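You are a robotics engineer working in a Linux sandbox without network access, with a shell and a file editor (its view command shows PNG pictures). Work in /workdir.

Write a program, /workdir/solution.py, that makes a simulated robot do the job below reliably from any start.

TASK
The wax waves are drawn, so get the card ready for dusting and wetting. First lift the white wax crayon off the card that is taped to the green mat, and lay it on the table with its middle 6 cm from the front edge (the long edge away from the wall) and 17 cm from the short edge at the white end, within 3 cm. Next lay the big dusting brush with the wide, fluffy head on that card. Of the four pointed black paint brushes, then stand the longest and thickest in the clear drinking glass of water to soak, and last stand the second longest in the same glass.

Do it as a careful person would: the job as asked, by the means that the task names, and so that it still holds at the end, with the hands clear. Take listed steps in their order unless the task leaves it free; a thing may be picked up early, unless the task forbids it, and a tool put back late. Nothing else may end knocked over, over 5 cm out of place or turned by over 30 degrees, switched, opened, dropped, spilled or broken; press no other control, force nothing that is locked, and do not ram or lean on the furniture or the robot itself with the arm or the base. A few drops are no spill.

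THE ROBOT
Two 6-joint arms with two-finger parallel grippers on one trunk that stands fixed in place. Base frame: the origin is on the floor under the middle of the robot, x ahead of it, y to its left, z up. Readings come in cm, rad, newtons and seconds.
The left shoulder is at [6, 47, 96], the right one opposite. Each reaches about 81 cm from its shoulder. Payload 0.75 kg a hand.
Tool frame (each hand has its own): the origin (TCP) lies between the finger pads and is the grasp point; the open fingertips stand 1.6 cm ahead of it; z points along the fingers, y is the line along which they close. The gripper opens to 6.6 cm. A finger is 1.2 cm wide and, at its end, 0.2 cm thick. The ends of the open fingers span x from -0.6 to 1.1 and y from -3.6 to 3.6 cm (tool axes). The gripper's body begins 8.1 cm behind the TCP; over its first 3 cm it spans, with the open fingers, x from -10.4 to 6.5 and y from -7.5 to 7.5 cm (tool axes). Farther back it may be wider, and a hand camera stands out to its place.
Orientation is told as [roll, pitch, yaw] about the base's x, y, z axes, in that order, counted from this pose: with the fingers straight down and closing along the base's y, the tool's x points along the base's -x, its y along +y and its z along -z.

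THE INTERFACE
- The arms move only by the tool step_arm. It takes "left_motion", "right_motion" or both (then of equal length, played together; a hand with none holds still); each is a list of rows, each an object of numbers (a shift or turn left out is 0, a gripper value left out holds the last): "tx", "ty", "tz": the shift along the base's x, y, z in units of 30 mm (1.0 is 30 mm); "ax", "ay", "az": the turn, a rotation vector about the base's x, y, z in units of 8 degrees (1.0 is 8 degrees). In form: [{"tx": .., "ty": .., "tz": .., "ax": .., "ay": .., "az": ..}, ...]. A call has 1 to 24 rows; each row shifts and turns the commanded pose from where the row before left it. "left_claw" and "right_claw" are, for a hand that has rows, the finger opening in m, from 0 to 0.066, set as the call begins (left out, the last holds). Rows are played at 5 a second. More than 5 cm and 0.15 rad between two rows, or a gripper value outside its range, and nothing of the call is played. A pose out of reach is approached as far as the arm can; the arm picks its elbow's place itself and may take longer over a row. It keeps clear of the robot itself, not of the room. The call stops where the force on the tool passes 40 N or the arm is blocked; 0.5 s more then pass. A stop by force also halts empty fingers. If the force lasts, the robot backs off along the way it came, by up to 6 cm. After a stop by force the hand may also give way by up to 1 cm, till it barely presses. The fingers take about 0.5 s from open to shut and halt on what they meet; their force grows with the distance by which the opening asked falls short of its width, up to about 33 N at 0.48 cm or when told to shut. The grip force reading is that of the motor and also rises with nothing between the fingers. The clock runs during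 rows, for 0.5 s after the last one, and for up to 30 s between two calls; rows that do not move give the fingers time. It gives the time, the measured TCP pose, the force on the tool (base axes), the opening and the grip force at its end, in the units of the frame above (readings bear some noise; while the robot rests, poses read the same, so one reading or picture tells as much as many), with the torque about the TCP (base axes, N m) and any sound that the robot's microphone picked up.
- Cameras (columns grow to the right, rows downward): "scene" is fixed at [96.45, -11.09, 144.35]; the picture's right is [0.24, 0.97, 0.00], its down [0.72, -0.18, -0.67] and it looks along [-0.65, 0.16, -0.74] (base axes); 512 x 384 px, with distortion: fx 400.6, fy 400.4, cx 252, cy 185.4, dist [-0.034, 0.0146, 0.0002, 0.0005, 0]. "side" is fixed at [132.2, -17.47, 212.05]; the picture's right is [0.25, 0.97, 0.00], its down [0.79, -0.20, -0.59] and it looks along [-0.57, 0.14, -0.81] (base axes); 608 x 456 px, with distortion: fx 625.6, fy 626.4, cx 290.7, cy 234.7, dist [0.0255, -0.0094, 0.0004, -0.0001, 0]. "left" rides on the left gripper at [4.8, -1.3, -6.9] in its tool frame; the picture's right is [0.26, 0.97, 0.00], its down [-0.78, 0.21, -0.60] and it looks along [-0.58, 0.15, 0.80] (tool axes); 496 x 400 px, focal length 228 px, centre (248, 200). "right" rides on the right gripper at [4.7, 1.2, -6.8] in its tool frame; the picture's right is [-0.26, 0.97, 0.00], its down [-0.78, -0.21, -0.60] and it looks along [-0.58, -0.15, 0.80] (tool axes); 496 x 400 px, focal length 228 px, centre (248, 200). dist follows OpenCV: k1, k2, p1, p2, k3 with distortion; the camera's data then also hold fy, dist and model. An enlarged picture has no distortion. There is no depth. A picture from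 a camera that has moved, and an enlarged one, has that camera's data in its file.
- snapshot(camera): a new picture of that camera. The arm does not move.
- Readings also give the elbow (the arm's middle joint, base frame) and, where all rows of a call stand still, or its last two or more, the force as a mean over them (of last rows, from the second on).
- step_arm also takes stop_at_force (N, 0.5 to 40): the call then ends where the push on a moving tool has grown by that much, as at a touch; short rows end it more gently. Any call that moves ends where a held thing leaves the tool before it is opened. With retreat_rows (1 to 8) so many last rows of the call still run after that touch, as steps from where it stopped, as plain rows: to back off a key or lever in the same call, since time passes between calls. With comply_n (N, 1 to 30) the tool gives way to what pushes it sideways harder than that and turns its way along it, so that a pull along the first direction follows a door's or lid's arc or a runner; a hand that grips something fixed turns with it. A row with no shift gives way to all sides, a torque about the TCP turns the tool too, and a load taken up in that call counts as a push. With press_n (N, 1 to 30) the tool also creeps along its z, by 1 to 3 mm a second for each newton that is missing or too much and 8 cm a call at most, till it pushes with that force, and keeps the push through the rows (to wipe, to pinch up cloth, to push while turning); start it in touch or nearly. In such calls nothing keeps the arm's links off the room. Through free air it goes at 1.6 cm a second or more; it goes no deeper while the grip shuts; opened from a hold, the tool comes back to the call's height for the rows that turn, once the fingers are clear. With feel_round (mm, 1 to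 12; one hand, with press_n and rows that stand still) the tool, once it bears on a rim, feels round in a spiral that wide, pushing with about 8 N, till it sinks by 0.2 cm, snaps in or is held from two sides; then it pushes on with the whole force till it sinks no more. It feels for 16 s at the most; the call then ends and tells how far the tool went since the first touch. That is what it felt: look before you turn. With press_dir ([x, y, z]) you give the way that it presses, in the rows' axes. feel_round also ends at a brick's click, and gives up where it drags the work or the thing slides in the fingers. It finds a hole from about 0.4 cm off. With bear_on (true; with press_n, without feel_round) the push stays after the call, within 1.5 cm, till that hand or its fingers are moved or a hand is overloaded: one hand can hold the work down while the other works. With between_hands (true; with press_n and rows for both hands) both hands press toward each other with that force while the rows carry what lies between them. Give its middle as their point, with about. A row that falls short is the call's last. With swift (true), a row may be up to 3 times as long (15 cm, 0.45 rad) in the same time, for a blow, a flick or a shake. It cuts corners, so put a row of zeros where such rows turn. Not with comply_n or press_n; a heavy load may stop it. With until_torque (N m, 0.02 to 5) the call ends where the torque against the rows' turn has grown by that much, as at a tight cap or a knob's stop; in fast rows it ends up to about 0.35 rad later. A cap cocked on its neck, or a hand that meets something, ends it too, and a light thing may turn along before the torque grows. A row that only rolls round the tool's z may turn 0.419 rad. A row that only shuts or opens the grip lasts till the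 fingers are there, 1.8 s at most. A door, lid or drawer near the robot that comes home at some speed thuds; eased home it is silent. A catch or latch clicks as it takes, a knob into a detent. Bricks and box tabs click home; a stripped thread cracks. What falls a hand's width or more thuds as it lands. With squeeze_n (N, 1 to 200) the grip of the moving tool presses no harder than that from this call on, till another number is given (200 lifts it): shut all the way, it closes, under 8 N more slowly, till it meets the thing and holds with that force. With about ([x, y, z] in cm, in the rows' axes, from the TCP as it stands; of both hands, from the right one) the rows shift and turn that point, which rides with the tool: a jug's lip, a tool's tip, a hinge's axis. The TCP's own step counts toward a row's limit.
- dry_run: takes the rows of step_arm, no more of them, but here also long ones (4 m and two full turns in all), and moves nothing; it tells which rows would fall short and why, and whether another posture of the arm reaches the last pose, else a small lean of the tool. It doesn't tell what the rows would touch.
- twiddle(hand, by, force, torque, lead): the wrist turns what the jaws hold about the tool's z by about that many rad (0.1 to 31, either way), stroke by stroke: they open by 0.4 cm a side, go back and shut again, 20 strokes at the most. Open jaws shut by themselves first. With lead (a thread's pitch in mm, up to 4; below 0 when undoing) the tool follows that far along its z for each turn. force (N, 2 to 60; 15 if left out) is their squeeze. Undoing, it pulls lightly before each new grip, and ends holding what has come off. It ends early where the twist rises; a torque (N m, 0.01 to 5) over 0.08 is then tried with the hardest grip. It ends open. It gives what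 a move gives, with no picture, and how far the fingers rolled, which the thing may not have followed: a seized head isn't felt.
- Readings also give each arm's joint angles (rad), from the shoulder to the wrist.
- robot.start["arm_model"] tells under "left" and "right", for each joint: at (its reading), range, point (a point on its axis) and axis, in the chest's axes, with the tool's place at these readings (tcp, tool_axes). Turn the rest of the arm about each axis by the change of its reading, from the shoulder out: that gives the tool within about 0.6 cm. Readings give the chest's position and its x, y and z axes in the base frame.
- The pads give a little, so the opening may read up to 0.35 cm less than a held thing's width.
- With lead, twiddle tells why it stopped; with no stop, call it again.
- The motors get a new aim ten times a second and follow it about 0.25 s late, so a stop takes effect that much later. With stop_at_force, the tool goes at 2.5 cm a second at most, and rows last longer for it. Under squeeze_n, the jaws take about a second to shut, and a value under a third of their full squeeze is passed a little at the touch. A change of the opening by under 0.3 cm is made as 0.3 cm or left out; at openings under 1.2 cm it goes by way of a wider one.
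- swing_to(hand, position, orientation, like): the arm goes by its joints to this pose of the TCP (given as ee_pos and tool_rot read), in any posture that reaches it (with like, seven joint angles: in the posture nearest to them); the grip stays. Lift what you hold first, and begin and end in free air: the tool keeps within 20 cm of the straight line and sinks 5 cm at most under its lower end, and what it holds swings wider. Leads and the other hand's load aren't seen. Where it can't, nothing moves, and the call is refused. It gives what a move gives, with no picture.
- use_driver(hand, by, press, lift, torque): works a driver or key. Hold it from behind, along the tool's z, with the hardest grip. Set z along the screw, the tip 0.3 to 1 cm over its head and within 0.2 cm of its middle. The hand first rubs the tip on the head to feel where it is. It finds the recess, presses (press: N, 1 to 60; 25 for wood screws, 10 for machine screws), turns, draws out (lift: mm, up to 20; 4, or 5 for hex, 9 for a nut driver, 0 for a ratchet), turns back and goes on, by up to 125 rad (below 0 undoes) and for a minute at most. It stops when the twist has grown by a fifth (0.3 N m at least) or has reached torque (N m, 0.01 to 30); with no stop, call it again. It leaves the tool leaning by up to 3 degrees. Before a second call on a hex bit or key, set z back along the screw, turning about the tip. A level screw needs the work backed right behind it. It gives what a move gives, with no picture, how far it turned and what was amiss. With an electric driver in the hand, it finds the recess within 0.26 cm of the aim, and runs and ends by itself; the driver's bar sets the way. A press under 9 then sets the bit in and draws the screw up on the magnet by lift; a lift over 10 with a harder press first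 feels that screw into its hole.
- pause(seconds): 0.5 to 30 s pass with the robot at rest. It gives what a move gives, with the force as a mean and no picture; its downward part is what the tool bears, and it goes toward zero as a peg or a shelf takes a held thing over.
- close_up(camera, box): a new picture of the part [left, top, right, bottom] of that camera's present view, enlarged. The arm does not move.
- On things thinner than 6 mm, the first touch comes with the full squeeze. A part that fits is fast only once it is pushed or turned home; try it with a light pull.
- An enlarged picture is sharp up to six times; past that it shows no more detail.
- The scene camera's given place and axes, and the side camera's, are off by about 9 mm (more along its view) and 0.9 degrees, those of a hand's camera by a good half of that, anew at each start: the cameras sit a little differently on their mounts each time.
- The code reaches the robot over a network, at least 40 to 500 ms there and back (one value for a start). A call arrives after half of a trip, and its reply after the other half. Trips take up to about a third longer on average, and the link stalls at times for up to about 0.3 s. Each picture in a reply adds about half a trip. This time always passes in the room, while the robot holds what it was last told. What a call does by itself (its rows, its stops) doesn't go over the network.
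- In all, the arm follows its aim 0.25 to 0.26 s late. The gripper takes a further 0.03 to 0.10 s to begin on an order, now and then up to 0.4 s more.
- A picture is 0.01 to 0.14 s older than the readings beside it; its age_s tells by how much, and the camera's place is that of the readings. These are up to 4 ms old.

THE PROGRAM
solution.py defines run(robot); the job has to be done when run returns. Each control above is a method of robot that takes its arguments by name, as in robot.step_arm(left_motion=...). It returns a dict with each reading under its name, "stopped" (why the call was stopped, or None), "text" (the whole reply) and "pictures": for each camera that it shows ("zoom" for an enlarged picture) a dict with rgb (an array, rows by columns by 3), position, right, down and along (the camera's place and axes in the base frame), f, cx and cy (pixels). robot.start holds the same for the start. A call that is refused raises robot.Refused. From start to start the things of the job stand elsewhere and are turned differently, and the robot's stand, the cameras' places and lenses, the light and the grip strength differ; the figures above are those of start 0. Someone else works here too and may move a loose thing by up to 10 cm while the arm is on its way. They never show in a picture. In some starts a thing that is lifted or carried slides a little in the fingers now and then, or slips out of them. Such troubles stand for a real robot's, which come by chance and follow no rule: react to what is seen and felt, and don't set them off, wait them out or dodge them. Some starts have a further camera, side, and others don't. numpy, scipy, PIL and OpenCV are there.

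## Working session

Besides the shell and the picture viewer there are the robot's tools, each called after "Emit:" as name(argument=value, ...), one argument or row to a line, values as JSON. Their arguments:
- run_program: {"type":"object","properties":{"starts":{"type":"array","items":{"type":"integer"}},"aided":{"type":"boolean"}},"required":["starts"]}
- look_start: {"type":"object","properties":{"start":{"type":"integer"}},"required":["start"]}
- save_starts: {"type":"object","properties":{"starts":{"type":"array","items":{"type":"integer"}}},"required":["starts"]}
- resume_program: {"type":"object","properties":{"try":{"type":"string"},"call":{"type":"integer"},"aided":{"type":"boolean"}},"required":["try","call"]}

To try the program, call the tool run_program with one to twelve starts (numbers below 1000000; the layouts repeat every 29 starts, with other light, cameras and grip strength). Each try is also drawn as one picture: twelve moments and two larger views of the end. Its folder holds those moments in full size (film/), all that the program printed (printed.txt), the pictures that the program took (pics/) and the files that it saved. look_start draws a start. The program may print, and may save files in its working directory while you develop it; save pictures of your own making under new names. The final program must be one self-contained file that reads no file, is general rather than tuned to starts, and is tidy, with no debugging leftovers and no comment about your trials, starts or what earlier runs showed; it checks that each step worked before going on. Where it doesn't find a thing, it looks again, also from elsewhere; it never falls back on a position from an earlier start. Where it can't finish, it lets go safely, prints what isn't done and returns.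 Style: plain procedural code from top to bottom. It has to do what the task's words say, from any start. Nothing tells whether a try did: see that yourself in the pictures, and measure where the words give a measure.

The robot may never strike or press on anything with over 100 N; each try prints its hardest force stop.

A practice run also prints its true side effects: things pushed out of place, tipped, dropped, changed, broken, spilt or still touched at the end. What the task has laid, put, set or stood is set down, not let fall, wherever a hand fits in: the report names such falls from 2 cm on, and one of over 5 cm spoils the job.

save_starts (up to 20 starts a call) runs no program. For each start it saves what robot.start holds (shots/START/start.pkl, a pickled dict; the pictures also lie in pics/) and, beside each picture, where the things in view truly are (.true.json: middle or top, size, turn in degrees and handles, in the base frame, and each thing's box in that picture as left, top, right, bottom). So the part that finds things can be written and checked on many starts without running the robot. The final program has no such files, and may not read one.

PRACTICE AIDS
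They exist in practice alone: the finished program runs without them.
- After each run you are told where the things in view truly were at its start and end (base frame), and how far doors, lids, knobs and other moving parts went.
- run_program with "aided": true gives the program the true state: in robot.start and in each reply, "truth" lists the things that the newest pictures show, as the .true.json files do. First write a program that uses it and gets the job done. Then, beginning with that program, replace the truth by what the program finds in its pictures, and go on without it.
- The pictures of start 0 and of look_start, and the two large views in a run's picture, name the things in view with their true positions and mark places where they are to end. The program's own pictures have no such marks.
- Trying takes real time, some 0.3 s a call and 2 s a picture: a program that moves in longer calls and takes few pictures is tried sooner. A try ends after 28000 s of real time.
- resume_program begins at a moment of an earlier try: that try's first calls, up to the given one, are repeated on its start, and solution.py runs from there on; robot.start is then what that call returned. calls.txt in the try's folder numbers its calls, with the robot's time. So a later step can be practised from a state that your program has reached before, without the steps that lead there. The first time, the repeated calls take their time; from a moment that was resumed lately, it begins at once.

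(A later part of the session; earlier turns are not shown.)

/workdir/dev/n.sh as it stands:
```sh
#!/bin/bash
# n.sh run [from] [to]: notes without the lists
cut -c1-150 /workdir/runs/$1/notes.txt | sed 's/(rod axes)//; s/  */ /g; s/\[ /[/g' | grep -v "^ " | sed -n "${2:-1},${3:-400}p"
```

```bash
cd /workdir && dev/n.sh 012_start1 | grep -v "leg.*off \[-\?0\.[0-2][0-9]* -\?0\.[0-2][0-9]* -\?0\.[0-2]" | head -120
```

```text
[30 v14 75s] search scene glass q 0.75 shown 1.00 at [41.73 10.94 75.79] way [1. 0. 0.]
[31 v15 75s] rival dusting brush longest paint 0.55 0.81
[31 v15 75s] refused scene dusting brush q 0.55 shown 1.00 err [8.92 -15.56 -0.48] yaw 134.4/49.0 pitch 2.9/3
[32 v16 75s] refused scene dusting brush q 0.36 shown 1.00 err [-5.95 15.84 0.21] yaw -43.3/49.0 pitch 2.9/3
[32 v16 75s] search scene dusting brush none
[33 v17 75s] search left dusting brush q 0.60 shown 1.00 err [-0.47 0.62 0.16] yaw 50.3/49.0 pitch 2.9/3
[34 v18 75s] search scene longest paint q 0.79 shown 1.00 err [-0.03 -0.19 -0.05] yaw 135.6/136.0 pitch 0.0/0
[35 v19 75s] search scene second longest q 0.96 shown 1.00 err [-0.02 -0.24 0.02] yaw 44.4/44.0 pitch 0.6/1
[36 v20 75s] search scene white crayon q 0.97 shown 1.00 err [0.43 0. -0.08] yaw -55.8/124.0 pitch 0.0/0
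[36 v20 75s] round set()
[36 v20 75s] plan white crayon right 1.0 [-10. 26. 180.] 7.45
[40 v22 96s] follow right dusting brush q -0.00 shown 0.50 err [0.91 0.41 0.12] yaw 46.5/49.0 pitch 2.8/3
[40 v22 96s] own white crayon q 0.48 shown 1.00 err [0.36 -0.02 -0.12] yaw -56.2/124.0 pitch 0.0/0
[44 v22 103s] leg right off [0.2 0.05 0.92] turn [0.52 -0.82 0.11]
[45 v22 105s] shut right off [0.24 0.19 0.29] 0.74 24.4
[46 v22 108s] leg right off [-0.01 0.1 -0.74] turn [-0.11 0.44 -0.11]
[51 v25 117s] follow scene dusting brush q 0.49 shown 1.00 err [0.05 -0.2 0.14] yaw 48.7/49.0 pitch 2.8/3
[52 v25 122s] leg right off [-0.02 0.04 -0.79] turn [-0.27 0.13 -0.13]
[53 v25 123s] leg right off [-0.1 -0.07 0.5 ] turn [0.32 0.02 -0.12]
[55 v25 126s] leg right off [0.2 0.24 0.67] turn [0.54 -0.52 0.05]
[55 v25 126s] release white crayon q 0.00 shown 0.00 err [0.52 0.05 0.31] yaw -139.6/41.0 pitch -0.7/46
[57 v25 131s] leg right off [-0.01 -0.17 -1.13] turn [-1.23 0.95 0.24]
[62 v28 136s] follow scene dusting brush q 0.41 shown 1.00 err [0.04 -0.16 0.19] yaw 50.2/49.0 pitch 2.9/3
[62 v28 136s] follow scene white crayon q 0.46 shown 1.00 err [0.67 0.17 0.35] yaw -140.3/41.0 pitch -0.7/61
[62 v28 136s] follow left white crayon q -0.06 shown 1.00 err [0.82 -0.88 0.35] yaw -136.6/41.0 pitch -0.7/61
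[62 v28 136s] round set()
[62 v28 136s] plan dusting brush right -3.5 [20. 0. 0.] 1.94
[65 v30 146s] follow scene dusting brush q 0.41 shown 1.00 err [0.29 -0.49 0.17] yaw 49.8/49.0 pitch 2.8/3
[65 v30 146s] follow right dusting brush q 0.51 shown 1.00 err [-0.14 0.28 0.17] yaw 50.9/49.0 pitch 2.9/3
[66 v31 146s] rival dusting brush longest paint 0.53 0.77
[66 v31 146s] refused scene dusting brush q 0.53 shown 1.00 err [1.53 7.42 -0.06] yaw 39.5/49.0 pitch 2.9/3
[67 v32 146s] search scene dusting brush q 0.48 shown 0.76 err [4.94 0.57 -0.3 ] yaw -134.2/49.0 pitch 2.9/3
[67 v32 146s] follow scene white crayon q 0.37 shown 1.00 err [0.62 0.15 0.34] yaw -139.8/41.0 pitch -0.7/61
Trying again, as something has moved while the hand was on its way.
[71 v35 154s] follow scene dusting brush q 0.25 shown 1.00 err [6.4 0.79 -0.29] yaw -136.7/49.0 pitch 2.9/3
[71 v35 154s] follow left dusting brush q 0.06 shown 1.00 err [4.09 -0.58 -0.29] yaw -127.1/49.0 pitch 2.8/3
[71 v35 154s] follow right dusting brush q 0.23 shown 1.00 err [9.01 0.51 -0.29] yaw -134.2/49.0 pitch 2.9/3
[72 v36 154s] rival dusting brush second longest 0.43 0.36
[72 v36 154s] search scene dusting brush q 0.43 shown 1.00 err [-3.3 -0.56 0.29] yaw 48.0/49.0 pitch 2.9/3
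[72 v36 154s] follow scene white crayon q 0.46 shown 1.00 err [0.63 0.2 0.35] yaw -140.2/41.0 pitch -0.7/61
[72 v36 154s] follow left white crayon q -0.12 shown 1.00 err [0.7 -0.75 0.35] yaw -135.4/41.0 pitch -0.7/61
[72 v36 154s] round set()
[72 v36 154s] plan dusting brush right -3.5 [20. 0. 0.] 1.65
Trying again, as something has moved while the hand was on its way.
[79 v41 170s] follow scene dusting brush q 0.49 shown 1.00 err [0.17 -0.48 0.29] yaw 47.8/49.0 pitch 2.9/3
[79 v41 170s] follow scene white crayon q 0.49 shown 1.00 err [0.61 0.22 0.35] yaw -140.4/41.0 pitch -0.7/61
[79 v41 170s] follow left white crayon q -0.00 shown 1.00 err [0.68 -0.88 0.35] yaw -136.2/41.0 pitch -0.7/61
[79 v41 170s] round set()
[79 v41 170s] plan dusting brush right -2.0 [28. 0. 0.] 2.2
[82 v43 179s] follow scene dusting brush q 0.35 shown 0.84 err [0.33 -0.6 0.28] yaw 49.7/49.0 pitch 2.9/3
[82 v43 179s] own dusting brush q 0.53 shown 1.00 err [0.33 0.07 0.28] yaw 48.4/49.0 pitch 2.9/3
[84 v43 184s] leg right off [-0.2 -0.36 -0.15] turn [-0.16 0.39 -0.13]
[85 v43 186s] leg right off [0.31 0.03 0.17] turn [0.32 -0.12 -0.2 ]
[86 v43 187s] leg right off [0.08 0.02 0.54] turn [0.43 -0.33 -0.16]
[87 v43 189s] shut right off [0.09 0.59 0.18] 1.76 19.2
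[88 v43 192s] leg right off [-0.12 0.01 -0.49] turn [-0.33 0.16 0.35]
[92 v46 195s] follow left white crayon q -0.43 shown 1.00 err [-0.46 0.57 0.34] yaw -138.7/41.0 pitch -0.7/61
[93 v47 195s] refused scene white crayon q 0.41 shown 1.00 err [0.57 12.97 0.02] yaw 30.7/41.0 pitch -0.0/61
[93 v47 195s] search scene white crayon none
[93 v47 195s] search left white crayon none
[93 v47 195s] search right white crayon none
[94 v47 203s] leg right off [0.01 0.03 0. ] turn [-0.2 0.2 0.06]
[97 v47 207s] leg right off [0.24 0.12 0.92] turn [0.41 -0.85 -0.22]
[97 v47 207s] release dusting brush q 0.00 shown 0.00 err [0.62 -0.07 0.51] yaw 44.7/44.0 pitch 3.8/3
[99 v47 212s] leg right off [-0. 0.18 -0.49] turn [-0.27 0.36 -0.11]
[104 v50 217s] follow scene white crayon q 0.45 shown 1.00 err [0.61 0.22 0.35] yaw -140.3/41.0 pitch -0.7/61
[104 v50 217s] follow left white crayon q -0.08 shown 1.00 err [0.66 -0.83 0.35] yaw -136.7/41.0 pitch -0.7/61
[104 v50 217s] round set()
[104 v50 217s] plan longest paint brush left -1.0 [-10. 0. 180.] 2.58
[107 v52 225s] own longest paint q 0.92 shown 0.86 err [0.08 -0.25 -0.02] yaw 134.8/136.0 pitch 0.0/0
[109 v52 230s] leg left off [-0.48 0.21 -0.53] turn [0.52 0.9 -0.03]
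[110 v52 231s] leg left off [0.06 -0.04 0.73] turn [-0.03 -0.33 0.12]
[111 v52 233s] leg left off [-0.03 0.03 0.63] turn [-0.01 -0.5 0.06]
[112 v52 235s] shut left off [0.24 -0.3 0.24] 0.99 19.5
[113 v52 238s] leg left off [-0.05 -0.12 -0.97] turn [0.04 0.4 -0.11]
[120 v57 245s] hold scene 1.0 0.0 longest paint q 0.28 shown 0.71 err [0.49 -0.12 0.04] yaw -151.1/-150.0 pitch -61.2/62
[120 v57 245s] hold right 0.5 0.0 longest paint q 0.68 shown 0.80 err [0.58 0.02 0.02] yaw -151.4/-150.0 pitch -61.3/62
[120 v57 245s] assumed longest paint q 0.00 shown 0.00 err [-0.32 -0.1 0.2 ] yaw -150.7/-150.0 pitch -62.4/62
[122 v57 252s] leg left off [-0.09 0.24 0.39] turn [-0.47 -0.35 -0.05]
[124 v57 255s] leg left off [0.12 0. 0.11] turn [0.03 -0.09 -0.04]
[124 v57 255s] release longest paint q 0.00 shown 0.00 err [0.56 0.03 -0.04] yaw -149.6/-149.0 pitch -60.3/61
[133 v60 271s] follow scene glass q 0.41 shown 1.00 err [0.06 -0.05 0.01]
[133 v60 271s] follow scene white crayon q 0.47 shown 1.00 err [0.54 0.29 0.34] yaw -140.5/41.0 pitch -0.7/61
[133 v60 271s] follow left white crayon q 0.10 shown 1.00 err [0.79 -0.48 0.34] yaw -139.6/41.0 pitch -0.7/61
[135 v61 277s] standing left longest paint q 0.81 shown 1.00 err [0.07 0.08 0.14] yaw -144.4/-147.0 pitch -53.3/53
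[136 v61 280s] round set()
[136 v61 280s] plan second longest paint brush right -3.5 [20. 8. 0.] 2.66
[139 v63 284s] follow scene glass q 0.35 shown 1.00 err [0.07 -0.07 0.01]
[139 v63 284s] search scene glass none
[139 v63 284s] search right glass none
[139 v63 284s] own second longest q 0.85 shown 1.00 err [-0.03 -0.1 0.03] yaw 43.8/44.0 pitch 0.6/1
[143 v63 292s] leg right off [0.06 0.04 0.58] turn [0.49 -0.42 0.13]
[144 v63 294s] shut right off [0.24 0.13 0.06] 0.0 19.5
Trying again, as the second longest paint brush has left the fingers.
[145 v63 297s] leg right off [-0.27 0.18 -0.83] turn [0.01 0.63 0.01]
[150 v66 302s] follow scene glass q 0.38 shown 1.00 err [-0.1 0.01 0. ]
[151 v67 302s] search scene second longest q 0.93 shown 1.00 err [-0.08 -0.11 0.02] yaw 40.6/41.0 pitch 0.6/1
[153 v68 308s] standing left longest paint q 0.81 shown 1.00 err [0.09 -0. 0.16] yaw -144.4/-147.0 pitch -53.3/53
[154 v68 311s] round set()
[154 v68 311s] plan second longest paint brush right -3.5 [20. 0. 0.] 1.31
[157 v70 316s] follow scene glass q 0.36 shown 1.00 err [-0.09 0.02 -0. ]
[157 v70 316s] search scene glass none
[157 v70 316s] search right glass none
[157 v70 316s] follow right white crayon q 0.52 shown 1.00 err [0.59 0.15 0.32] yaw -140.7/41.0 pitch -0.7/61
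[157 v70 316s] search scene white crayon none
[158 v71 316s] search right white crayon q 0.54 shown 1.00 err [-0.31 0.09 0.02] yaw 39.8/41.0 pitch 0.0/61
Trying again, as something has moved while the hand was on its way.
[162 v74 324s] follow scene glass q 0.39 shown 1.00 err [-0.11 0.01 -0.01]
[164 v75 329s] standing left longest paint q 0.78 shown 1.00 err [0.08 0.06 0.13] yaw -144.5/-147.0 pitch -53.3/53
[165 v75 332s] round set()
[165 v75 332s] plan second longest paint brush right -3.5 [20. 0. 0.] 1.31
[168 v77 337s] follow scene glass q 0.38 shown 1.00 err [-0.1 0.02 -0.01]
[168 v77 337s] search scene glass none
[168 v77 337s] search right glass none
[168 v77 337s] follow right white crayon q 0.45 shown 1.00 err [-0.36 -0.05 0.01] yaw 41.3/41.0 pitch 0.0/61
[168 v77 337s] search scene white crayon none
[169 v78 337s] search right white crayon q 0.49 shown 1.00 err [-0.33 0.09 0.02] yaw 39.9/41.0 pitch 0.0/61
[169 v78 337s] own second longest q 0.78 shown 1.00 err [-0.08 -0.06 0.01] yaw 40.6/41.0 pitch 0.6/1
[171 v78 346s] leg right off [-0.03 -0.35 -0.13] turn [-0.28 0.21 0.46]
[173 v78 349s] leg right off [0.01 -0.08 0.48] turn [0.11 -0.21 -0.73]
```

```bash
cd /workdir; ls; ls dev src runs; wc -l src/*.py; cat dev/build.sh; cat src/10_head.py
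```

```text
dev
pics
runs
shots
solution.py
src
start0
dev:
_all.py
base0.py
boxfit.py
build.sh
cache
dataset.py
edit.py
errmodel.py
fake.py
load.py
logs.py
m1.png
m2.png
montage.py
n.sh
o1.txt
o2.txt
o3.txt
o31.txt
recorder.py
show.py
t1.py
t10.py
t11.py
t12.py
t13.py
t14.py
t15.py
t16.py
t17.py
t18.py
t19.py
t20.py
t3.py
t4.py
t5.py
t6.py
t7.py
t8.py
t9.py
t_finger.py
t_finger2.py
t_site.py
tr2.pkl
tr2.png
tr3.pkl
tr3.png
tr31.pkl
tr31.png
tr32.pkl
tr32.png
track.py
truth.py

runs:
003_start0
004_start2
004_start3
004_start31
004_start32
005_start7
006_start22
007_start2
007_start9
008_start1
008_start2
009_start22
010_start22
011_start0
011_start2
012_start0
012_start1
012_start3
012_start4

src:
10_head.py
20_arm.py
30_cam.py
40_things.py
50_plan.py
60_look.py
70_job.py
  177 src/10_head.py
  147 src/20_arm.py
  275 src/30_cam.py
  287 src/40_things.py
  284 src/50_plan.py
  117 src/60_look.py
  133 src/70_job.py
 1420 total
#!/bin/bash
cd /workdir
if [ "$1" = final ]; then cat src/*.py > solution.py; else cat src/*.py dev/recorder.py $1 > solution.py; fi
python -c "import ast;ast.parse(open('solution.py').read())" && wc -l solution.py
"""Clear the card, lay the dusting brush on it and stand the two longest paint brushes in the glass.

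The program first calibrates its cameras and arms on the edges of the mat and the table. It then
finds the things by matching their known shapes in the pictures, plans each grasp and delivery
with clearance checks, and looks again before every touch and after every step.
Lengths are in cm, angles in rad, and poses are 4 x 4 matrices in the base frame.
"""
from itertools import product
from types import SimpleNamespace

import cv2
import numpy as np
from scipy.linalg import block_diag
from scipy.ndimage import gaussian_filter1d, map_coordinates
from scipy.spatial.distance import cdist
from scipy.spatial.transform import Rotation

HANDS = ("left", "right")
CAMERAS = ("scene",) + HANDS
UP = np.array([0.0, 0.0, 1.0])

# The job.
CRAYON, DUSTER, GLASS = "white crayon", "dusting brush", "glass"
THICK, MEDIUM, THIN = "longest paint brush", "second longest paint brush", "third longest paint brush"
THINGS = (GLASS, DUSTER, THICK, MEDIUM, CRAYON)
STEPS = {CRAYON: "lay the white crayon near the table's front edge", DUSTER: "lay the dusting brush on the card",
         THICK: "stand the longest paint brush in the glass", MEDIUM: "stand the second longest paint brush in the glass"}
ATTEMPTS = 8
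CRAYON_GOAL = (17.0, 6.0)  # from the short edge, from the front edge
CRAYON_TOLERANCE = 3.0

# Sizes of the furniture and the things.
USUAL_TABLE_HEIGHT = 75.0
WHITE_END = (48.0, 70.0)  # along the front edge, toward the wall
MAT_SIZE, MAT_THICKNESS = (14.9, 19.8), 0.2
CARD_SIZE = (10.8, 14.0)
GLASS_HEIGHT, GLASS_FLOOR, GLASS_RIM, WATER_RADIUS, WATER_LEVEL = 9.1, 1.2, 3.88, 3.2, 4.0
STAND_FRONT, STAND_TOP = 17.0, 83.3
FREE_SIDEWAYS, FURNITURE_TOP = 51.0, 104.0  # beyond and below these the hands could meet other furniture

# How a stretch of a rod should look: the picture's channel (black, orange, dark), and the weights of
# that channel on the rod, of the channel beside the rod, and of a constant.
BLACK, ORANGE, HAIR = (0, 2, -1, -1), (1, 2, -1, -1), (2, 2.4, -1.4, -1)
BARE, BEYOND, ANY = (0, -1, 1, 0), (0, -3, 3, 0), (0, 0, 0, 0)
# The crayon and the brushes are rods. From butt to tip: distance, radius, and the look from there on.
PROFILES = {
    CRAYON: [(0, 0.4, ANY), (9.6, 0.4, ANY)],
    DUSTER: [(-1.2, 0.28, BARE), (0, 0.28, BLACK), (3, 0.6, BLACK), (7, 0.88, BLACK), (9, 0.97, BLACK), (11.3, 0.82, BARE),
             (15.0, 0.6, HAIR), (18, 1.5, HAIR), (19.4, 1.0, ANY), (19.8, 0.9, ANY)],
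    THICK: [(-2, 0.2, BEYOND), (0, 0.2, BLACK), (5, 0.42, BLACK), (10.5, 0.57, BLACK), (14.55, 0.55, BARE),
            (19.15, 0.38, ORANGE), (20.5, 0.53, ORANGE), (21.7, 0.3, ANY), (22.5, 0.05, ANY)],
    MEDIUM: [(-2, 0.15, BEYOND), (0, 0.15, BLACK), (5, 0.3, BLACK), (10, 0.44, BLACK), (13.3, 0.37, BARE),
             (17.5, 0.27, ORANGE), (18.4, 0.33, ORANGE), (19.1, 0.22, ANY), (20, 0.05, ANY)],
    THIN: [(-2, 0.12, BEYOND), (0, 0.12, BLACK), (9, 0.3, BLACK), (12.3, 0.26, BARE), (16.2, 0.2, ORANGE),
           (17.4, 0.16, ANY), (18.2, 0.05, ANY)]}
CRAYON_PRINT = ([0.95, 1.25, 1.6, 1.9, 2.9, 3.2], [0.3, 0, 0, 1, 1, 0])  # distance from the label's middle, ink
RESTING = {CRAYON: (0.42, 0), DUSTER: (1.0, 0.05), THICK: (0.55, 0), MEDIUM: (0.42, 0.01), THIN: (0.3, 0)}  # height, slope

# The gripper, in tool axes.
OPEN = 6.6
FINGER_TIP = np.array([0.38, 0.0, 1.6])
FINGER_BALLS = np.array([  # x, y outward from the pad, z, radius
    [0.0, 0.1, 1.48, 0.12], [0.76, 0.1, 1.48, 0.12], [-0.2, 0.4, 0.5, 0.33], [1.0, 0.4, 0.5, 0.33],
    [-0.5, 0.7, -0.7, 0.52], [1.0, 0.7, -0.7, 0.52], [-0.9, 1.15, -2.2, 0.85], [1.1, 1.15, -2.2, 0.85],
    [-1.3, 1.6, -4.0, 1.2], [1.6, 1.6, -4.0, 1.2], [-1.5, 1.7, -6.0, 1.25], [1.7, 1.7, -6.0, 1.25]])
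RAIL_BALLS = np.array([[x, y, z, 1.0] for x in (-1.3, 1.3) for y in np.linspace(-6.8, 6.8, 9) for z in (-8.6, -10.2)])
BODY_BALLS = np.array([[0, 0, -11, 3.4], [0, 0, -15, 3.2], [0, 0, -20, 3.6], [-5.5, 0, -11, 2.0], [-8.8, 0, -11.4, 3.3],
                       [3.2, 0, -8.8, 1.5], [5.2, -1.3, -8.1, 1.4], [5.2, 1.3, -8.1, 1.4]])
FINGER_OUTLINE = np.array([[1.668, 1.833, -2.4], [0.855, 0.119, 1.6], [0.85, -0.036, 1.6], [-0.117, -0.045, 1.6], [-1.522, 0.333, -2.4]])

FRICTION = np.array([0.0025, 0.016, 0.006, 0.0025, 0.003, 0.003])  # how far each joint trails its command

# How the things are handled.
GRIP_PLACES = {CRAYON: [0, -1, 1], DUSTER: [-0.5, -2, 0.8, -3.5], THICK: [-2.5, -4, -1, -5.5, -7], MEDIUM: [-2, -3.5, -0.5, -5, -6.5]}
HOVER, PRESS, SQUEEZE = 6.5, 0.4, 22.0
GRIP_PLAY, RELEASE_PLAY = 1.5, 1.0  # how much wider than the thing the fingers are opened
LYING_SPREAD, STANDING_SPREAD = [1.0, 0.3, 0, 0, 0, 0.04], [0.3, 0.2, 0.2, 0, 0.02, 0.02]
HELD_SPREAD = [0.8, 0.35, 0.35, 0, 0.08, 0.025]
GOOD_FIT = 0.42

# Where the calibration keeps its numbers: the table's pose and the mat's place and turn on it,
# then for each camera the error of its mount, and for each arm its joint offsets and sag.
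SITE, MAT = np.arange(7), np.arange(4, 7)
ERRORS = {"scene": np.arange(7, 13), "left": np.arange(13, 29), "right": np.arange(29, 45)}
ARM_SPREAD = [0.35, 0.35, 0.7] + [0.007] * 3 + [0.01, 0.03, 0.03, 0.025, 0.04, 0.035] + [0.012, 0.02, 0.03, 0.015]
CALIBRATION_SPREAD = np.array([3, 3, 2, 0.06, 1, 1, 0.03] + [0.9] * 3 + [0.015] * 3 + ARM_SPREAD * 2)


class Trouble(Exception):
    """A step can't go on as planned."""


# ---------------------------------------------------------------- geometry

def unit(vectors):
    return vectors / np.maximum(np.linalg.norm(vectors, axis=-1, keepdims=True), 1e-9)


def dot(a, b):
    return (a * b).sum(-1)


def heading(angle):
    return np.stack([np.cos(angle), np.sin(angle), np.zeros_like(angle)], -1)


def yaw_of(pose):
    return np.arctan2(pose[..., 1, 0], pose[..., 0, 0])


def turn(vectors):
    vectors = np.asarray(vectors, float)
    return Rotation.from_rotvec(vectors.reshape(-1, 3)).as_matrix().reshape(vectors.shape + (3,))


def turn_about(axis, angle):
    return turn(np.multiply.outer(angle, np.eye(3)[axis]))


def turn_between(start, end):
    return Rotation.from_matrix(end[..., :3, :3] @ np.swapaxes(start[..., :3, :3], -1, -2)).as_rotvec()


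def frame(axes, origin):
    pose = np.zeros(np.broadcast_shapes(np.shape(axes)[:-2], np.shape(origin)[:-1]) + (4, 4))
    pose[..., :3, :3], pose[..., :3, 3], pose[..., 3, 3] = axes, origin, 1
    return pose


def nudge(change):
    return frame(turn(change[..., 3:]), change[..., :3])


def shifted(pose, shift):
    return frame(pose[..., :3, :3], pose[..., :3, 3] + shift)


def carry(pose, points):
    """Points given in the pose's own axes, in the base frame."""
    return np.asarray(points) @ np.swapaxes(pose[..., :3, :3], -1, -2) + pose[..., None, :3, 3]


def seen_from(pose, points):
    """Points given in the base frame, in the pose's own axes."""
    return (points - pose[..., None, :3, 3]) @ pose[..., :3, :3]


def grid(*axes):
    """All combinations of the given values, one column for each axis."""
    return np.stack([values.ravel() for values in np.meshgrid(*axes, indexing="ij")], -1).astype(float)


def blocked_share(eyes, points, balls, margin=0.7):
    """The share of the points that lie on one line of sight with any of the balls (x, y, z, radius) before them."""
    rays = points - eyes[..., None, :]
    offsets = balls[..., :3] - eyes[..., None, :]
    along = offsets @ np.swapaxes(unit(rays), -1, -2)
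    near = dot(offsets, offsets)[..., None] - along ** 2 < (balls[..., 3:] + margin) ** 2
    return (near & (along > 0) & (along < np.linalg.norm(rays, axis=-1)[..., None, :] + 12 * (margin == 0))).any(-2).mean(-1)


def slopes(function, values, step=1e-4):
    """A vector function's Jacobian."""
    value = function(values)
    return np.stack([(function(values + step * change) - value) / step for change in np.eye(len(values))], -1)


def climb(score, spread, count=300):
    """The values near zero that score best, by a random search that narrows from the given spread."""
    random = np.random.default_rng(0)
    trials = np.zeros((1, len(spread)))
    for scale in (1, 0.5, 0.3, 0.15, 0.08, 0.04):
        trials = np.concatenate([trials, trials[random.integers(len(trials), size=count)] + scale * random.normal(size=(count, len(spread)))])
        trials = trials[np.argsort(-score(trials * spread))[:count // 40]]
    return trials[0] * spread
```

```bash
cd /workdir; cat src/20_arm.py src/30_cam.py
```

```text
# ---------------------------------------------------------------- the arms

def describe_arm(start, hand):
    """Link lengths, joint ranges and camera mount. The left arm's angles are mirrored to match the right's."""
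    model = start["arm_model"][hand]
    joints = [0, 1, 3, 4, 5, 6]
    points = np.array(model["point"])[joints] + start["chest position"]
    shoulder, elbow, wrist = points[1], points[2], points[4]
    signs = np.array([-1, 1, 1, -1, 1, -1] if hand == "left" else [1] * 6)
    ranges = np.sort(np.array(model["range"])[joints] * signs[:, None])
    crank = np.arccos(unit(elbow - shoulder)[2]) - model["at"][1]
    ranges[2, 0] = crank
    return SimpleNamespace(
        joints=joints, signs=signs, ranges=ranges, shoulder=shoulder, crank=crank,
        upper=np.linalg.norm(elbow - shoulder), fore=np.linalg.norm(wrist - elbow),
        hand=np.linalg.norm(np.add(model["tcp"], start["chest position"]) - wrist),
        mount=np.linalg.inv(read_pose(start, hand)) @ given_pose(start["pictures"][hand]))


def read_pose(reading, hand):
    axes = Rotation.from_euler("xyz", reading[hand + "_tool_rot"]).as_matrix() @ np.diag([-1.0, 1.0, -1.0])
    return frame(axes, reading[hand + "_ee_pos"])


def read_angles(world, hand):
    arm = world.arms[hand]
    return np.array(world.reading[hand + "_joint angles"])[arm.joints] * arm.signs


def arm_chain(arm, angles):
    """The elbow, the wrist and the tool's pose at these joint angles."""
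    swing = turn_about(2, angles[..., 0])
    elbow = arm.shoulder + arm.upper * (swing @ turn_about(1, angles[..., 1] + arm.crank))[..., 2]
    forearm = swing @ turn_about(1, angles[..., 1] + angles[..., 2])
    wrist = elbow + arm.fore * forearm[..., 2]
    axes = forearm @ turn_about(2, angles[..., 3]) @ turn_about(1, angles[..., 4]) @ turn_about(2, angles[..., 5])
    return elbow, wrist, frame(axes, wrist + arm.hand * axes[..., 2])


def arm_angles(arm, pose):
    """Joint angles, elbow up, for a tool pose. Out of reach, the arm comes out stretched."""
    reach = pose[..., :3, 3] - arm.hand * pose[..., :3, 2] - arm.shoulder
    distance = np.linalg.norm(reach, axis=-1)
    bend = np.arccos(np.clip((distance ** 2 - arm.upper ** 2 - arm.fore ** 2) / (2 * arm.upper * arm.fore), -1, 1))
    lift = np.arccos(reach[..., 2] / distance) - np.arctan2(arm.fore * np.sin(bend), arm.upper + arm.fore * np.cos(bend))
    swing = np.arctan2(reach[..., 1], reach[..., 0])
    rest = np.swapaxes(turn_about(2, swing) @ turn_about(1, lift + bend), -1, -2) @ pose[..., :3, :3]
    return np.stack([swing, lift - arm.crank, bend + arm.crank, np.arctan2(rest[..., 1, 2], rest[..., 0, 2]),
                     np.arccos(np.clip(rest[..., 2, 2], -1, 1)), np.arctan2(rest[..., 2, 1], -rest[..., 2, 0])], -1)


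def joint_room(arm, angles):
    """How far the joints stay from their stops, from a stretched elbow and from a straight wrist."""
    room = np.minimum(angles - arm.ranges[:, 0], arm.ranges[:, 1] - angles).min(-1)
    return np.minimum(room, angles[..., 4] - 0.1)


def joint_errors(arm, errors, angles):
    """True minus read joint angles: fixed offsets and sag that grows with the hand's lever."""
    elbow, wrist, pose = arm_chain(arm, angles)
    weight = pose[..., :3, 3] - 11 * pose[..., :3, 2]
    outward, forearm = heading(angles[..., 0]), unit(wrist - elbow)
    moment = np.cross(UP, weight - wrist)
    levers = np.stack([dot(weight - arm.shoulder, outward), dot(weight - elbow, outward), dot(moment, forearm),
                       dot(moment, unit(np.cross(forearm, pose[..., :3, 2])))], -1)
    sag = np.zeros_like(angles)
    sag[..., 1:5] = errors[12:] * levers / 50
    return errors[6:12] + sag


def arm_correction(arm, errors, angles):
    """The motion that takes poses as they are read to where they truly are."""
    true = arm_chain(arm, angles + joint_errors(arm, errors, angles))[2]
    return true @ np.linalg.inv(arm_chain(arm, angles)[2])


def errors_of(world, name):
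    return world.calibration[ERRORS[name]]


def tool_pose(world, hand):
    correction = arm_correction(world.arms[hand], errors_of(world, hand), read_angles(world, hand))
    return correction @ read_pose(world.reading, hand)


def opening(world, hand):
    return world.reading[hand + "_gripper_width"]


def finger_balls(width, side):
    return (FINGER_BALLS + [0, width / 2, 0, 0]) * [1, side, 1, 1]


def arm_parts(arm, pose, width):
    """The gripper and the arm as groups of balls (x, y, z, radius), the finger tips first."""
    elbow, wrist, _ = arm_chain(arm, arm_angles(arm, pose))
    parts = [(carry(pose, balls[:, :3]), balls[:, 3])
             for balls in (finger_balls(width, 1), finger_balls(width, -1), RAIL_BALLS, BODY_BALLS[:3], BODY_BALLS[3:5], BODY_BALLS[5:])]
    for start, end in ((wrist, elbow), (elbow, arm.shoulder)):
        parts.append((start[..., None, :] + np.linspace(0, 0.8, 6)[:, None] * (end - start)[..., None, :], np.full(6, 4.0)))
    return [np.concatenate([centres, np.broadcast_to(radii[:, None], centres.shape[:-1] + (1,))], -1) for centres, radii in parts]


# ---------------------------------------------------------------- moving

def straight_path(arm, start, end, count):
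    """Joint angles along a straight line of the tool."""
    share = np.linspace(0, 1, count)[:, None]
    axes = turn(share * turn_between(start, end)) @ start[:3, :3]
    return arm_angles(arm, frame(axes, start[:3, 3] + share * (end - start)[:3, 3]))


def follow(world, hand, path, pace):
    """Play a path of true joint angles, at about `pace` cm a row, with each joint's command ahead by its friction."""
    arm, leads = world.arms[hand], [world.leads[hand]]
    for step in np.diff(path, axis=0):
        leads.append(np.clip(leads[-1] + 8 * step, -FRICTION, FRICTION))
    world.leads[hand], world.aims[hand] = leads[-1], arm_chain(arm, path[-1])[2]
    path = path - joint_errors(arm, errors_of(world, hand), path) + leads
    poses = arm_chain(arm, path)[2]
    steps = np.maximum.reduce([np.linalg.norm(np.diff(poses[:, :3, 3], axis=0), axis=1) / pace,
                               np.linalg.norm(turn_between(poses[:-1], poses[1:]), axis=1) / 0.11,
                               np.abs(np.diff(path, axis=0)).max(1) / 0.15])
    progress = np.r_[0, np.cumsum(steps + 1e-6)]
    marks = np.cumsum(np.r_[0, 0.5, np.ones(int(progress[-1])), 0.5])
    poses = arm_chain(arm, np.stack([np.interp(marks / marks[-1] * progress[-1], progress, angles) for angles in path.T], -1))[2]
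    moves = np.c_[np.diff(poses[:, :3, 3], axis=0) / 3, turn_between(poses[:-1], poses[1:]) / np.radians(8)]
    rows = [dict(zip(("tx", "ty", "tz", "ax", "ay", "az"), map(float, move))) for move in moves] + [{}]
    for first in range(0, len(rows), 24):
        world.reading = world.robot.step_arm(**{hand + "_motion": rows[first:first + 24]})
        if world.reading["stopped"]:
            raise Trouble("the %s hand was stopped (%s)" % (hand, world.reading["stopped"]))


def slide(world, hand, targets, pressing=False):
    """Move straight from pose to pose. Each leg starts from the measured pose, and so makes up for what the one
    before fell short; but a hand that presses on something starts from the pose that it was aiming at."""
    for leg, target in enumerate(targets):
        start = world.aims[hand] if pressing and leg == 0 else tool_pose(world, hand)
        follow(world, hand, straight_path(world.arms[hand], start, target, 30), 1.2)
        NOTE(world, "leg", hand, "off", (tool_pose(world, hand) - target)[:3, 3], "turn", np.degrees(turn_between(target, tool_pose(world, hand))))


def set_opening(world, hand, width, rows=3, **options):
    world.reading = world.robot.step_arm(**{hand + "_motion": [{}] * rows, hand + "_claw": width / 100}, **options)


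# ---------------------------------------------------------------- pictures

def given_pose(picture):
    return frame(np.array([picture["right"], picture["down"], picture["along"]]).T, picture["position"])


def camera_pose(world, view, errors):
    pose = view.given @ nudge(errors[:6])
    return pose if view.camera == "scene" else arm_correction(world.arms[view.camera], errors, view.angles) @ pose


def to_pixels(view, local):
    return view.centre + view.focal * local[..., :2] / np.maximum(local[..., 2:], 1e-3)


def project(view, points):
    return to_pixels(view, (points - view.pose[:3, 3]) @ view.pose[:3, :3])


def pixel_index(view, pixels):
    """Rows and columns; points outside the picture fall on its border, which counts as hidden."""
    height, width = view.hidden.shape
    return np.clip(pixels[..., 1], 0, height - 1).astype(np.intp), np.clip(pixels[..., 0], 0, width - 1).astype(np.intp)


def is_visible(view, points):
    return ~view.hidden[pixel_index(view, project(view, points))]


def colours_at(view, points):
    """The picture's colours at these points, NaN where they are hidden."""
    index = pixel_index(view, project(view, points))
    return np.where(view.hidden[index][..., None], np.nan, view.rgb[index])


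def mask_robot(world, view):
    """Mark the pixels in which the robot's arms and fingers show."""
    hidden = np.ones(view.rgb.shape[:2], np.uint8)
    hidden[1:-1, 1:-1] = 0
    ring = heading(np.linspace(0, 2 * np.pi, 12, endpoint=False))
    for hand in HANDS:
        parts = arm_parts(world.arms[hand], tool_pose(world, hand), opening(world, hand))
        for balls in parts[:2] if hand == view.camera else parts:
            centres = seen_from(view.pose, balls[:, :3])
            across = unit(np.cross(centres, [0.0, 1.0, 0.0]))
            rims = ring[:, :1, None] * across + ring[:, 1:2, None] * unit(np.cross(centres, across))
            points = (centres + rims * (balls[:, 3:] + (0.15 if hand == view.camera else 0.4))).reshape(-1, 3)
            points = points[points[:, 2] > 0.3]
            if len(points):
                cv2.fillConvexPoly(hidden, cv2.convexHull(np.clip(to_pixels(view, points), -2e4, 2e4).astype(np.int32)), 1)
    view.hidden = hidden > 0


def place_view(world, view, wobble=np.zeros(6)):
    view.pose, view.wobble = camera_pose(world, view, errors_of(world, view.camera)) @ nudge(wobble), wobble
    mask_robot(world, view)


def make_view(world, camera, picture):
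    view = SimpleNamespace(camera=camera, rgb=picture["rgb"].astype(np.float32), given=given_pose(picture),
                           focal=picture["f"], centre=np.array([picture["cx"], picture["cy"]]),
                           angles=None if camera == "scene" else read_angles(world, camera))
    place_view(world, view)
    return view


def take_view(world, camera, points=None):
    """A new picture without distortion, enlarged round these points."""
    sample = world.robot.start["pictures"][camera]
    size = np.array(sample["rgb"].shape[1::-1])
    low, span = np.zeros(2), size
    if points is not None:
        pose = given_pose(sample) if camera == "scene" else tool_pose(world, camera) @ world.arms[camera].mount
        local = seen_from(pose @ nudge(errors_of(world, camera)[:6]), points)
        pixels = np.clip([sample["cx"], sample["cy"]] + sample["f"] * local[:, :2] / np.maximum(local[:, 2:], 1), 0, size)
        span = size * np.clip((np.ptp(pixels, axis=0) / size).max(), 0.25, 1)
        low = np.clip((pixels.min(0) + pixels.max(0) - span) / 2, 0, size - span)
    reply = world.robot.close_up(camera=camera, box=[int(value) for value in (*low, *(low + span))])
    return make_view(world, camera, reply["pictures"]["zoom"])


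# ---------------------------------------------------------------- the table and the calibration

def table_frame(site):
    """Origin at the white end's front corner, x along the front edge, y toward the wall."""
    return frame(turn_about(2, site[3]), site[:3])


def mat_frame(site):
    return table_frame(site) @ frame(turn_about(2, site[6]), [site[4], site[5], 0])


def mat_numbers(site, mat):
    """The mat's place and turn on the table."""
    pose = np.linalg.inv(table_frame(site)) @ mat
    return np.r_[pose[:2, 3], yaw_of(pose)]


def on_table(world, *places):
    return carry(table_frame(world.calibration), np.array(places, float))


def find_mat(view, height):
    """The green mat's pose, at the height near this one at which it has its true size, or None."""
    cells = grid(np.arange(10, 110, 0.2), np.arange(-60, 60, 0.2), [height])
    top = cv2.blur(np.nan_to_num(colours_at(view, cells)).reshape(500, 600, 3), (3, 3)) + 10
    green = (top[..., 1] > 1.3 * top[..., 0]) & (top[..., 1] > 0.95 * top[..., 2])
    for bridge in (3, 25):
        closed = cv2.morphologyEx(green.astype(np.uint8), cv2.MORPH_CLOSE, np.ones((bridge, bridge)))
        for outline in cv2.findContours(closed, cv2.RETR_EXTERNAL, cv2.CHAIN_APPROX_SIMPLE)[0]:
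            corners = cv2.boxPoints(cv2.minAreaRect(outline))[:, ::-1] * 0.2 + cells[0, :2]
            sides = sorted([corners[1] - corners[0], corners[2] - corners[1]], key=np.linalg.norm)
            scales = np.linalg.norm(sides, axis=1) / MAT_SIZE
            if np.all(np.abs(scales - 1) < 0.2) and abs(scales[0] - scales[1]) < 0.1:
                eye = view.pose[:3, 3]
                middle = eye + (np.r_[corners.mean(0), height] - eye) / scales.mean()
                return frame(turn_about(2, np.arctan2(sides[0][1], sides[0][0])), middle)
    return None


def find_site(view):
    """A first estimate of the mat and of the white end's edges round it, or None."""
    mat = find_mat(view, USUAL_TABLE_HEIGHT)
    if mat is None:
        return None
    ways = heading(np.radians(np.arange(360)))[:, None, None]
    distances = np.arange(6, 55, 0.25)
    points = mat[:3, 3] + distances[:, None, None] * ways + np.linspace(-20, 20, 31)[:, None] * np.cross(UP, ways)
    light = np.log(colours_at(view, points)[..., 2] + 10)
    light[np.all(np.abs(seen_from(mat, points)[..., :2]) < np.add(MAT_SIZE, 0.8) / 2, -1)] = np.nan
    drops = light[:, :-3] - light[:, 3:]
    share = (drops > 0.2).sum(-1) / np.maximum(np.isfinite(drops).sum(-1), 12)
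    first = np.argmax(share > 0.5, 1)[:, None] + np.arange(4)
    near = np.take_along_axis(share, np.minimum(first, share.shape[1] - 1), 1)
    strength = near.sum(1) * (share > 0.5).any(1)
    edge = distances[0] + 0.25 * (dot(first, near) / np.maximum(near.sum(1), 1e-9) + 1.5)
    dark, short, front = (np.arange(360) + np.array([[0], [180], [270]])) % 360
    fits = (np.abs(edge[dark] + edge[short] - WHITE_END[0]) < 4) & (-dot(mat[:3, 3], ways[front, 0, 0]) > edge[front])
    scores = fits * strength[dark] * strength[short] * strength[front]
    best = np.argmax(scores)
    if scores[best] == 0:
        return None
    corner = mat[:3, 3] + (edge[best] - WHITE_END[0]) * ways[best, 0, 0] + edge[front[best]] * ways[front[best], 0, 0]
    table = np.r_[corner, np.radians(best)]
    return np.r_[table, mat_numbers(table, mat)]


def edge_marks(start, end, spacing):
    """Pairs of close points along an edge that has its brighter side on the right."""
    start, end = np.array(start, float), np.array(end, float)
    shares = np.linspace(0.06, 0.94, spacing)[:, None, None] + np.array([[0], [1e-3]])
    return start + shares * (end - start)


def site_marks(site, eye):
    """Marks on the mat's outline and on those table edges whose side face is turned away from the eye."""
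    marks = []
    corners = np.array([[-1, -1, 0], [1, -1, 0], [1, 1, 0], [-1, 1, 0]]) * np.r_[MAT_SIZE, 0] / 2
    for start, end in zip(corners, np.roll(corners, -1, 0)):
        height = MAT_THICKNESS * (np.cross(end - start, eye[0] - start)[2] > 0)
        marks.append(carry(mat_frame(site), edge_marks(start + height * UP, end + height * UP, 24)))
    table = table_frame(site)
    marks.append(carry(table, edge_marks([WHITE_END[0], 34, 0], [WHITE_END[0], 0, 0], 36)))
    if eye[1][1] > 0:
        marks.append(carry(table, edge_marks([WHITE_END[0], 0, 0], [0, 0, 0], 50)))
    if eye[1][0] > 0:
        marks.append(carry(table, edge_marks([0, 0, 0], [0, 55, 0], 50)))
    return np.concatenate(marks)


def finger_marks(width):
    outline = FINGER_OUTLINE + [0, width / 2, 0]
    marks = np.concatenate([edge_marks(outline[k], outline[k + 1], count) for k, count in ((0, 10), (2, 4), (3, 10))])
    return np.concatenate([marks, marks[:, ::-1] * [1, -1, 1]])


def mark_pixels(view, marks):
    """Where marks given in the camera's axes show, and the direction toward their brighter side."""
    pixels = to_pixels(view, marks)
    along = unit(pixels[..., 1, :] - pixels[..., 0, :])
    return pixels[..., 0, :], np.stack([-along[..., 1], along[..., 0]], -1)


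def nearest_edges(light, pixels, normals, reach):
    """How far from each mark the strongest rise in brightness within reach lies, and whether it is a clear one."""
    steps = np.arange(-reach - 2, reach + 2.1, 0.5)
    line = pixels[:, None] + steps[:, None] * normals[:, None] - 0.5
    profile = map_coordinates(light, [line[..., 1], line[..., 0]], order=1, mode="nearest")
    rise = gaussian_filter1d(profile, 1.5, order=1)[:, 3:-3] / profile.max(1, keepdims=True)
    peak = rise[:, 1:-1].argmax(1)
    before, top, after = np.take_along_axis(rise, peak[:, None] + np.arange(3), 1).T
    offset = steps[peak + 4] + 0.25 * np.clip((before - after) / np.minimum(before - 2 * top + after, -1e-9), -2, 2)
    return offset, (top > 0.03) & (top >= np.maximum(before, after))


def search_edges(light, hidden_at, pixels, normals, jacobian, spread):
    """Among the changes that the spread allows, the one that lays the marks best on rises in brightness."""
    steps = np.arange(-90, 91)
    line = pixels[:, None] + steps[:, None] * normals[:, None]
    profile = np.log(map_coordinates(light, [line[..., 1] - 0.5, line[..., 0] - 0.5], order=1, mode="nearest"))
    random, root = np.random.default_rng(0), np.linalg.cholesky(spread)
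    trials = np.zeros((1, len(spread)))
    for scale, blur in ((1.2, 4), (0.5, 3), (0.3, 2.5), (0.15, 2), (0.08, 1.5)):
        rise = np.clip(gaussian_filter1d(profile, blur, order=1) * blur, 0, 0.22)
        rise = np.where(hidden_at(line), 0.08, rise)
        trials = np.concatenate([trials, trials[random.integers(len(trials), size=4000)] + scale * random.normal(size=(4000, len(spread)))])
        offsets = np.clip(np.rint(trials @ (jacobian @ root).T) + 90, 0, 180).astype(np.intp)
        trials = trials[np.argsort(0.02 * dot(trials, trials) - rise[np.arange(len(pixels)), offsets].sum(1))[:40]]
    return root @ trials[0]


def calibrate(world, view, hidden, used, marks_at, wobble):
    """Fit marks to the picture's edges and, if they fit well, update the calibration as a Kalman filter does.

    marks_at(values) gives the marks in the camera's axes for the used numbers of the calibration
    followed by this picture's own wobble. Returns that wobble, or None.
    """
    def hidden_at(pixels):
        return hidden[pixel_index(view, pixels)]

    known = world.covariance[np.ix_(used, used)]
    prior, spread = np.r_[world.calibration[used], np.zeros(6)], block_diag(known, np.diag(wobble ** 2))
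    certainty, light = np.linalg.inv(spread), cv2.GaussianBlur(view.rgb[..., 0] + view.rgb[..., 2] + 20, (0, 0), 0.8)
    values = prior
    for reach in (None, 6, 4, 3, 2):
        pixels, normals = mark_pixels(view, marks_at(values))
        shown = ~hidden_at(pixels)
        if shown.sum() < 40:
            return None
        pixels, normals = pixels[shown], normals[shown]
        jacobian = slopes(lambda trial: dot(to_pixels(view, marks_at(trial)[shown, 0]), normals), values)
        if reach is None:
            values = prior + search_edges(light, hidden_at, pixels, normals, jacobian, spread)
            continue
        offsets, clear = nearest_edges(light, pixels, normals, reach)
        change = np.zeros(len(values))
        for _ in range(4):
            weighted = jacobian.T * clear / (1 + ((offsets - jacobian @ change) / (0.3 * reach)) ** 2)
            posterior = np.linalg.inv(certainty + weighted @ jacobian)
            change = posterior @ (weighted @ offsets + certainty @ (prior - values))
        values = values + change
    matched = clear & (np.abs(offsets - jacobian @ change) < 1.2)
    NOTE(world, '  calibrate', view.camera, int(matched.sum()), len(matched), (values - prior) @ certainty @ (values - prior), quiet=matched.mean() >= 0.8 and (values - prior) @ certainty @ (values - prior) < 25)
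    if matched.mean() < 0.8 or (values - prior) @ certainty @ (values - prior) > 40:
        return None
    gain = world.covariance[:, used] @ np.linalg.inv(known)
    world.calibration = world.calibration + gain @ (values - prior)[:-6]
    world.covariance = world.covariance - gain @ (known - posterior[:-6, :-6]) @ gain.T
    return values[-6:]


def calibrate_on_fingers(world, view):
    """Learn how the hand camera sits on its mount from the outline of the fingers."""
    mount, marks = world.arms[view.camera].mount, finger_marks(opening(world, view.camera))
    wobble = calibrate(world, view, np.zeros_like(view.hidden), ERRORS[view.camera][:6],
                       lambda values: seen_from(mount @ nudge(values[:6]) @ nudge(values[6:]), marks),
                       np.array([0.05] * 3 + [0.001] * 3))
    place_view(world, view)
    return wobble is not None


def calibrate_on_site(world, view):
    """Learn where the camera and its arm truly are from the edges of the mat and the table."""
    eye = [seen_from(pose(world.calibration), view.pose[None, :3, 3])[0] for pose in (mat_frame, table_frame)]

    def marks_at(values):
        return seen_from(camera_pose(world, view, values[len(SITE):-6]) @ nudge(values[-6:]), site_marks(values, eye))

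    wobble = calibrate(world, view, view.hidden, np.r_[SITE, ERRORS[view.camera]], marks_at,
                       np.array([0.02] * 3 + [0.0003] * 3 if view.camera == "scene" else [0.15] * 3 + [0.003] * 3))
    if wobble is not None:
        place_view(world, view, wobble)
    return wobble is not None
```

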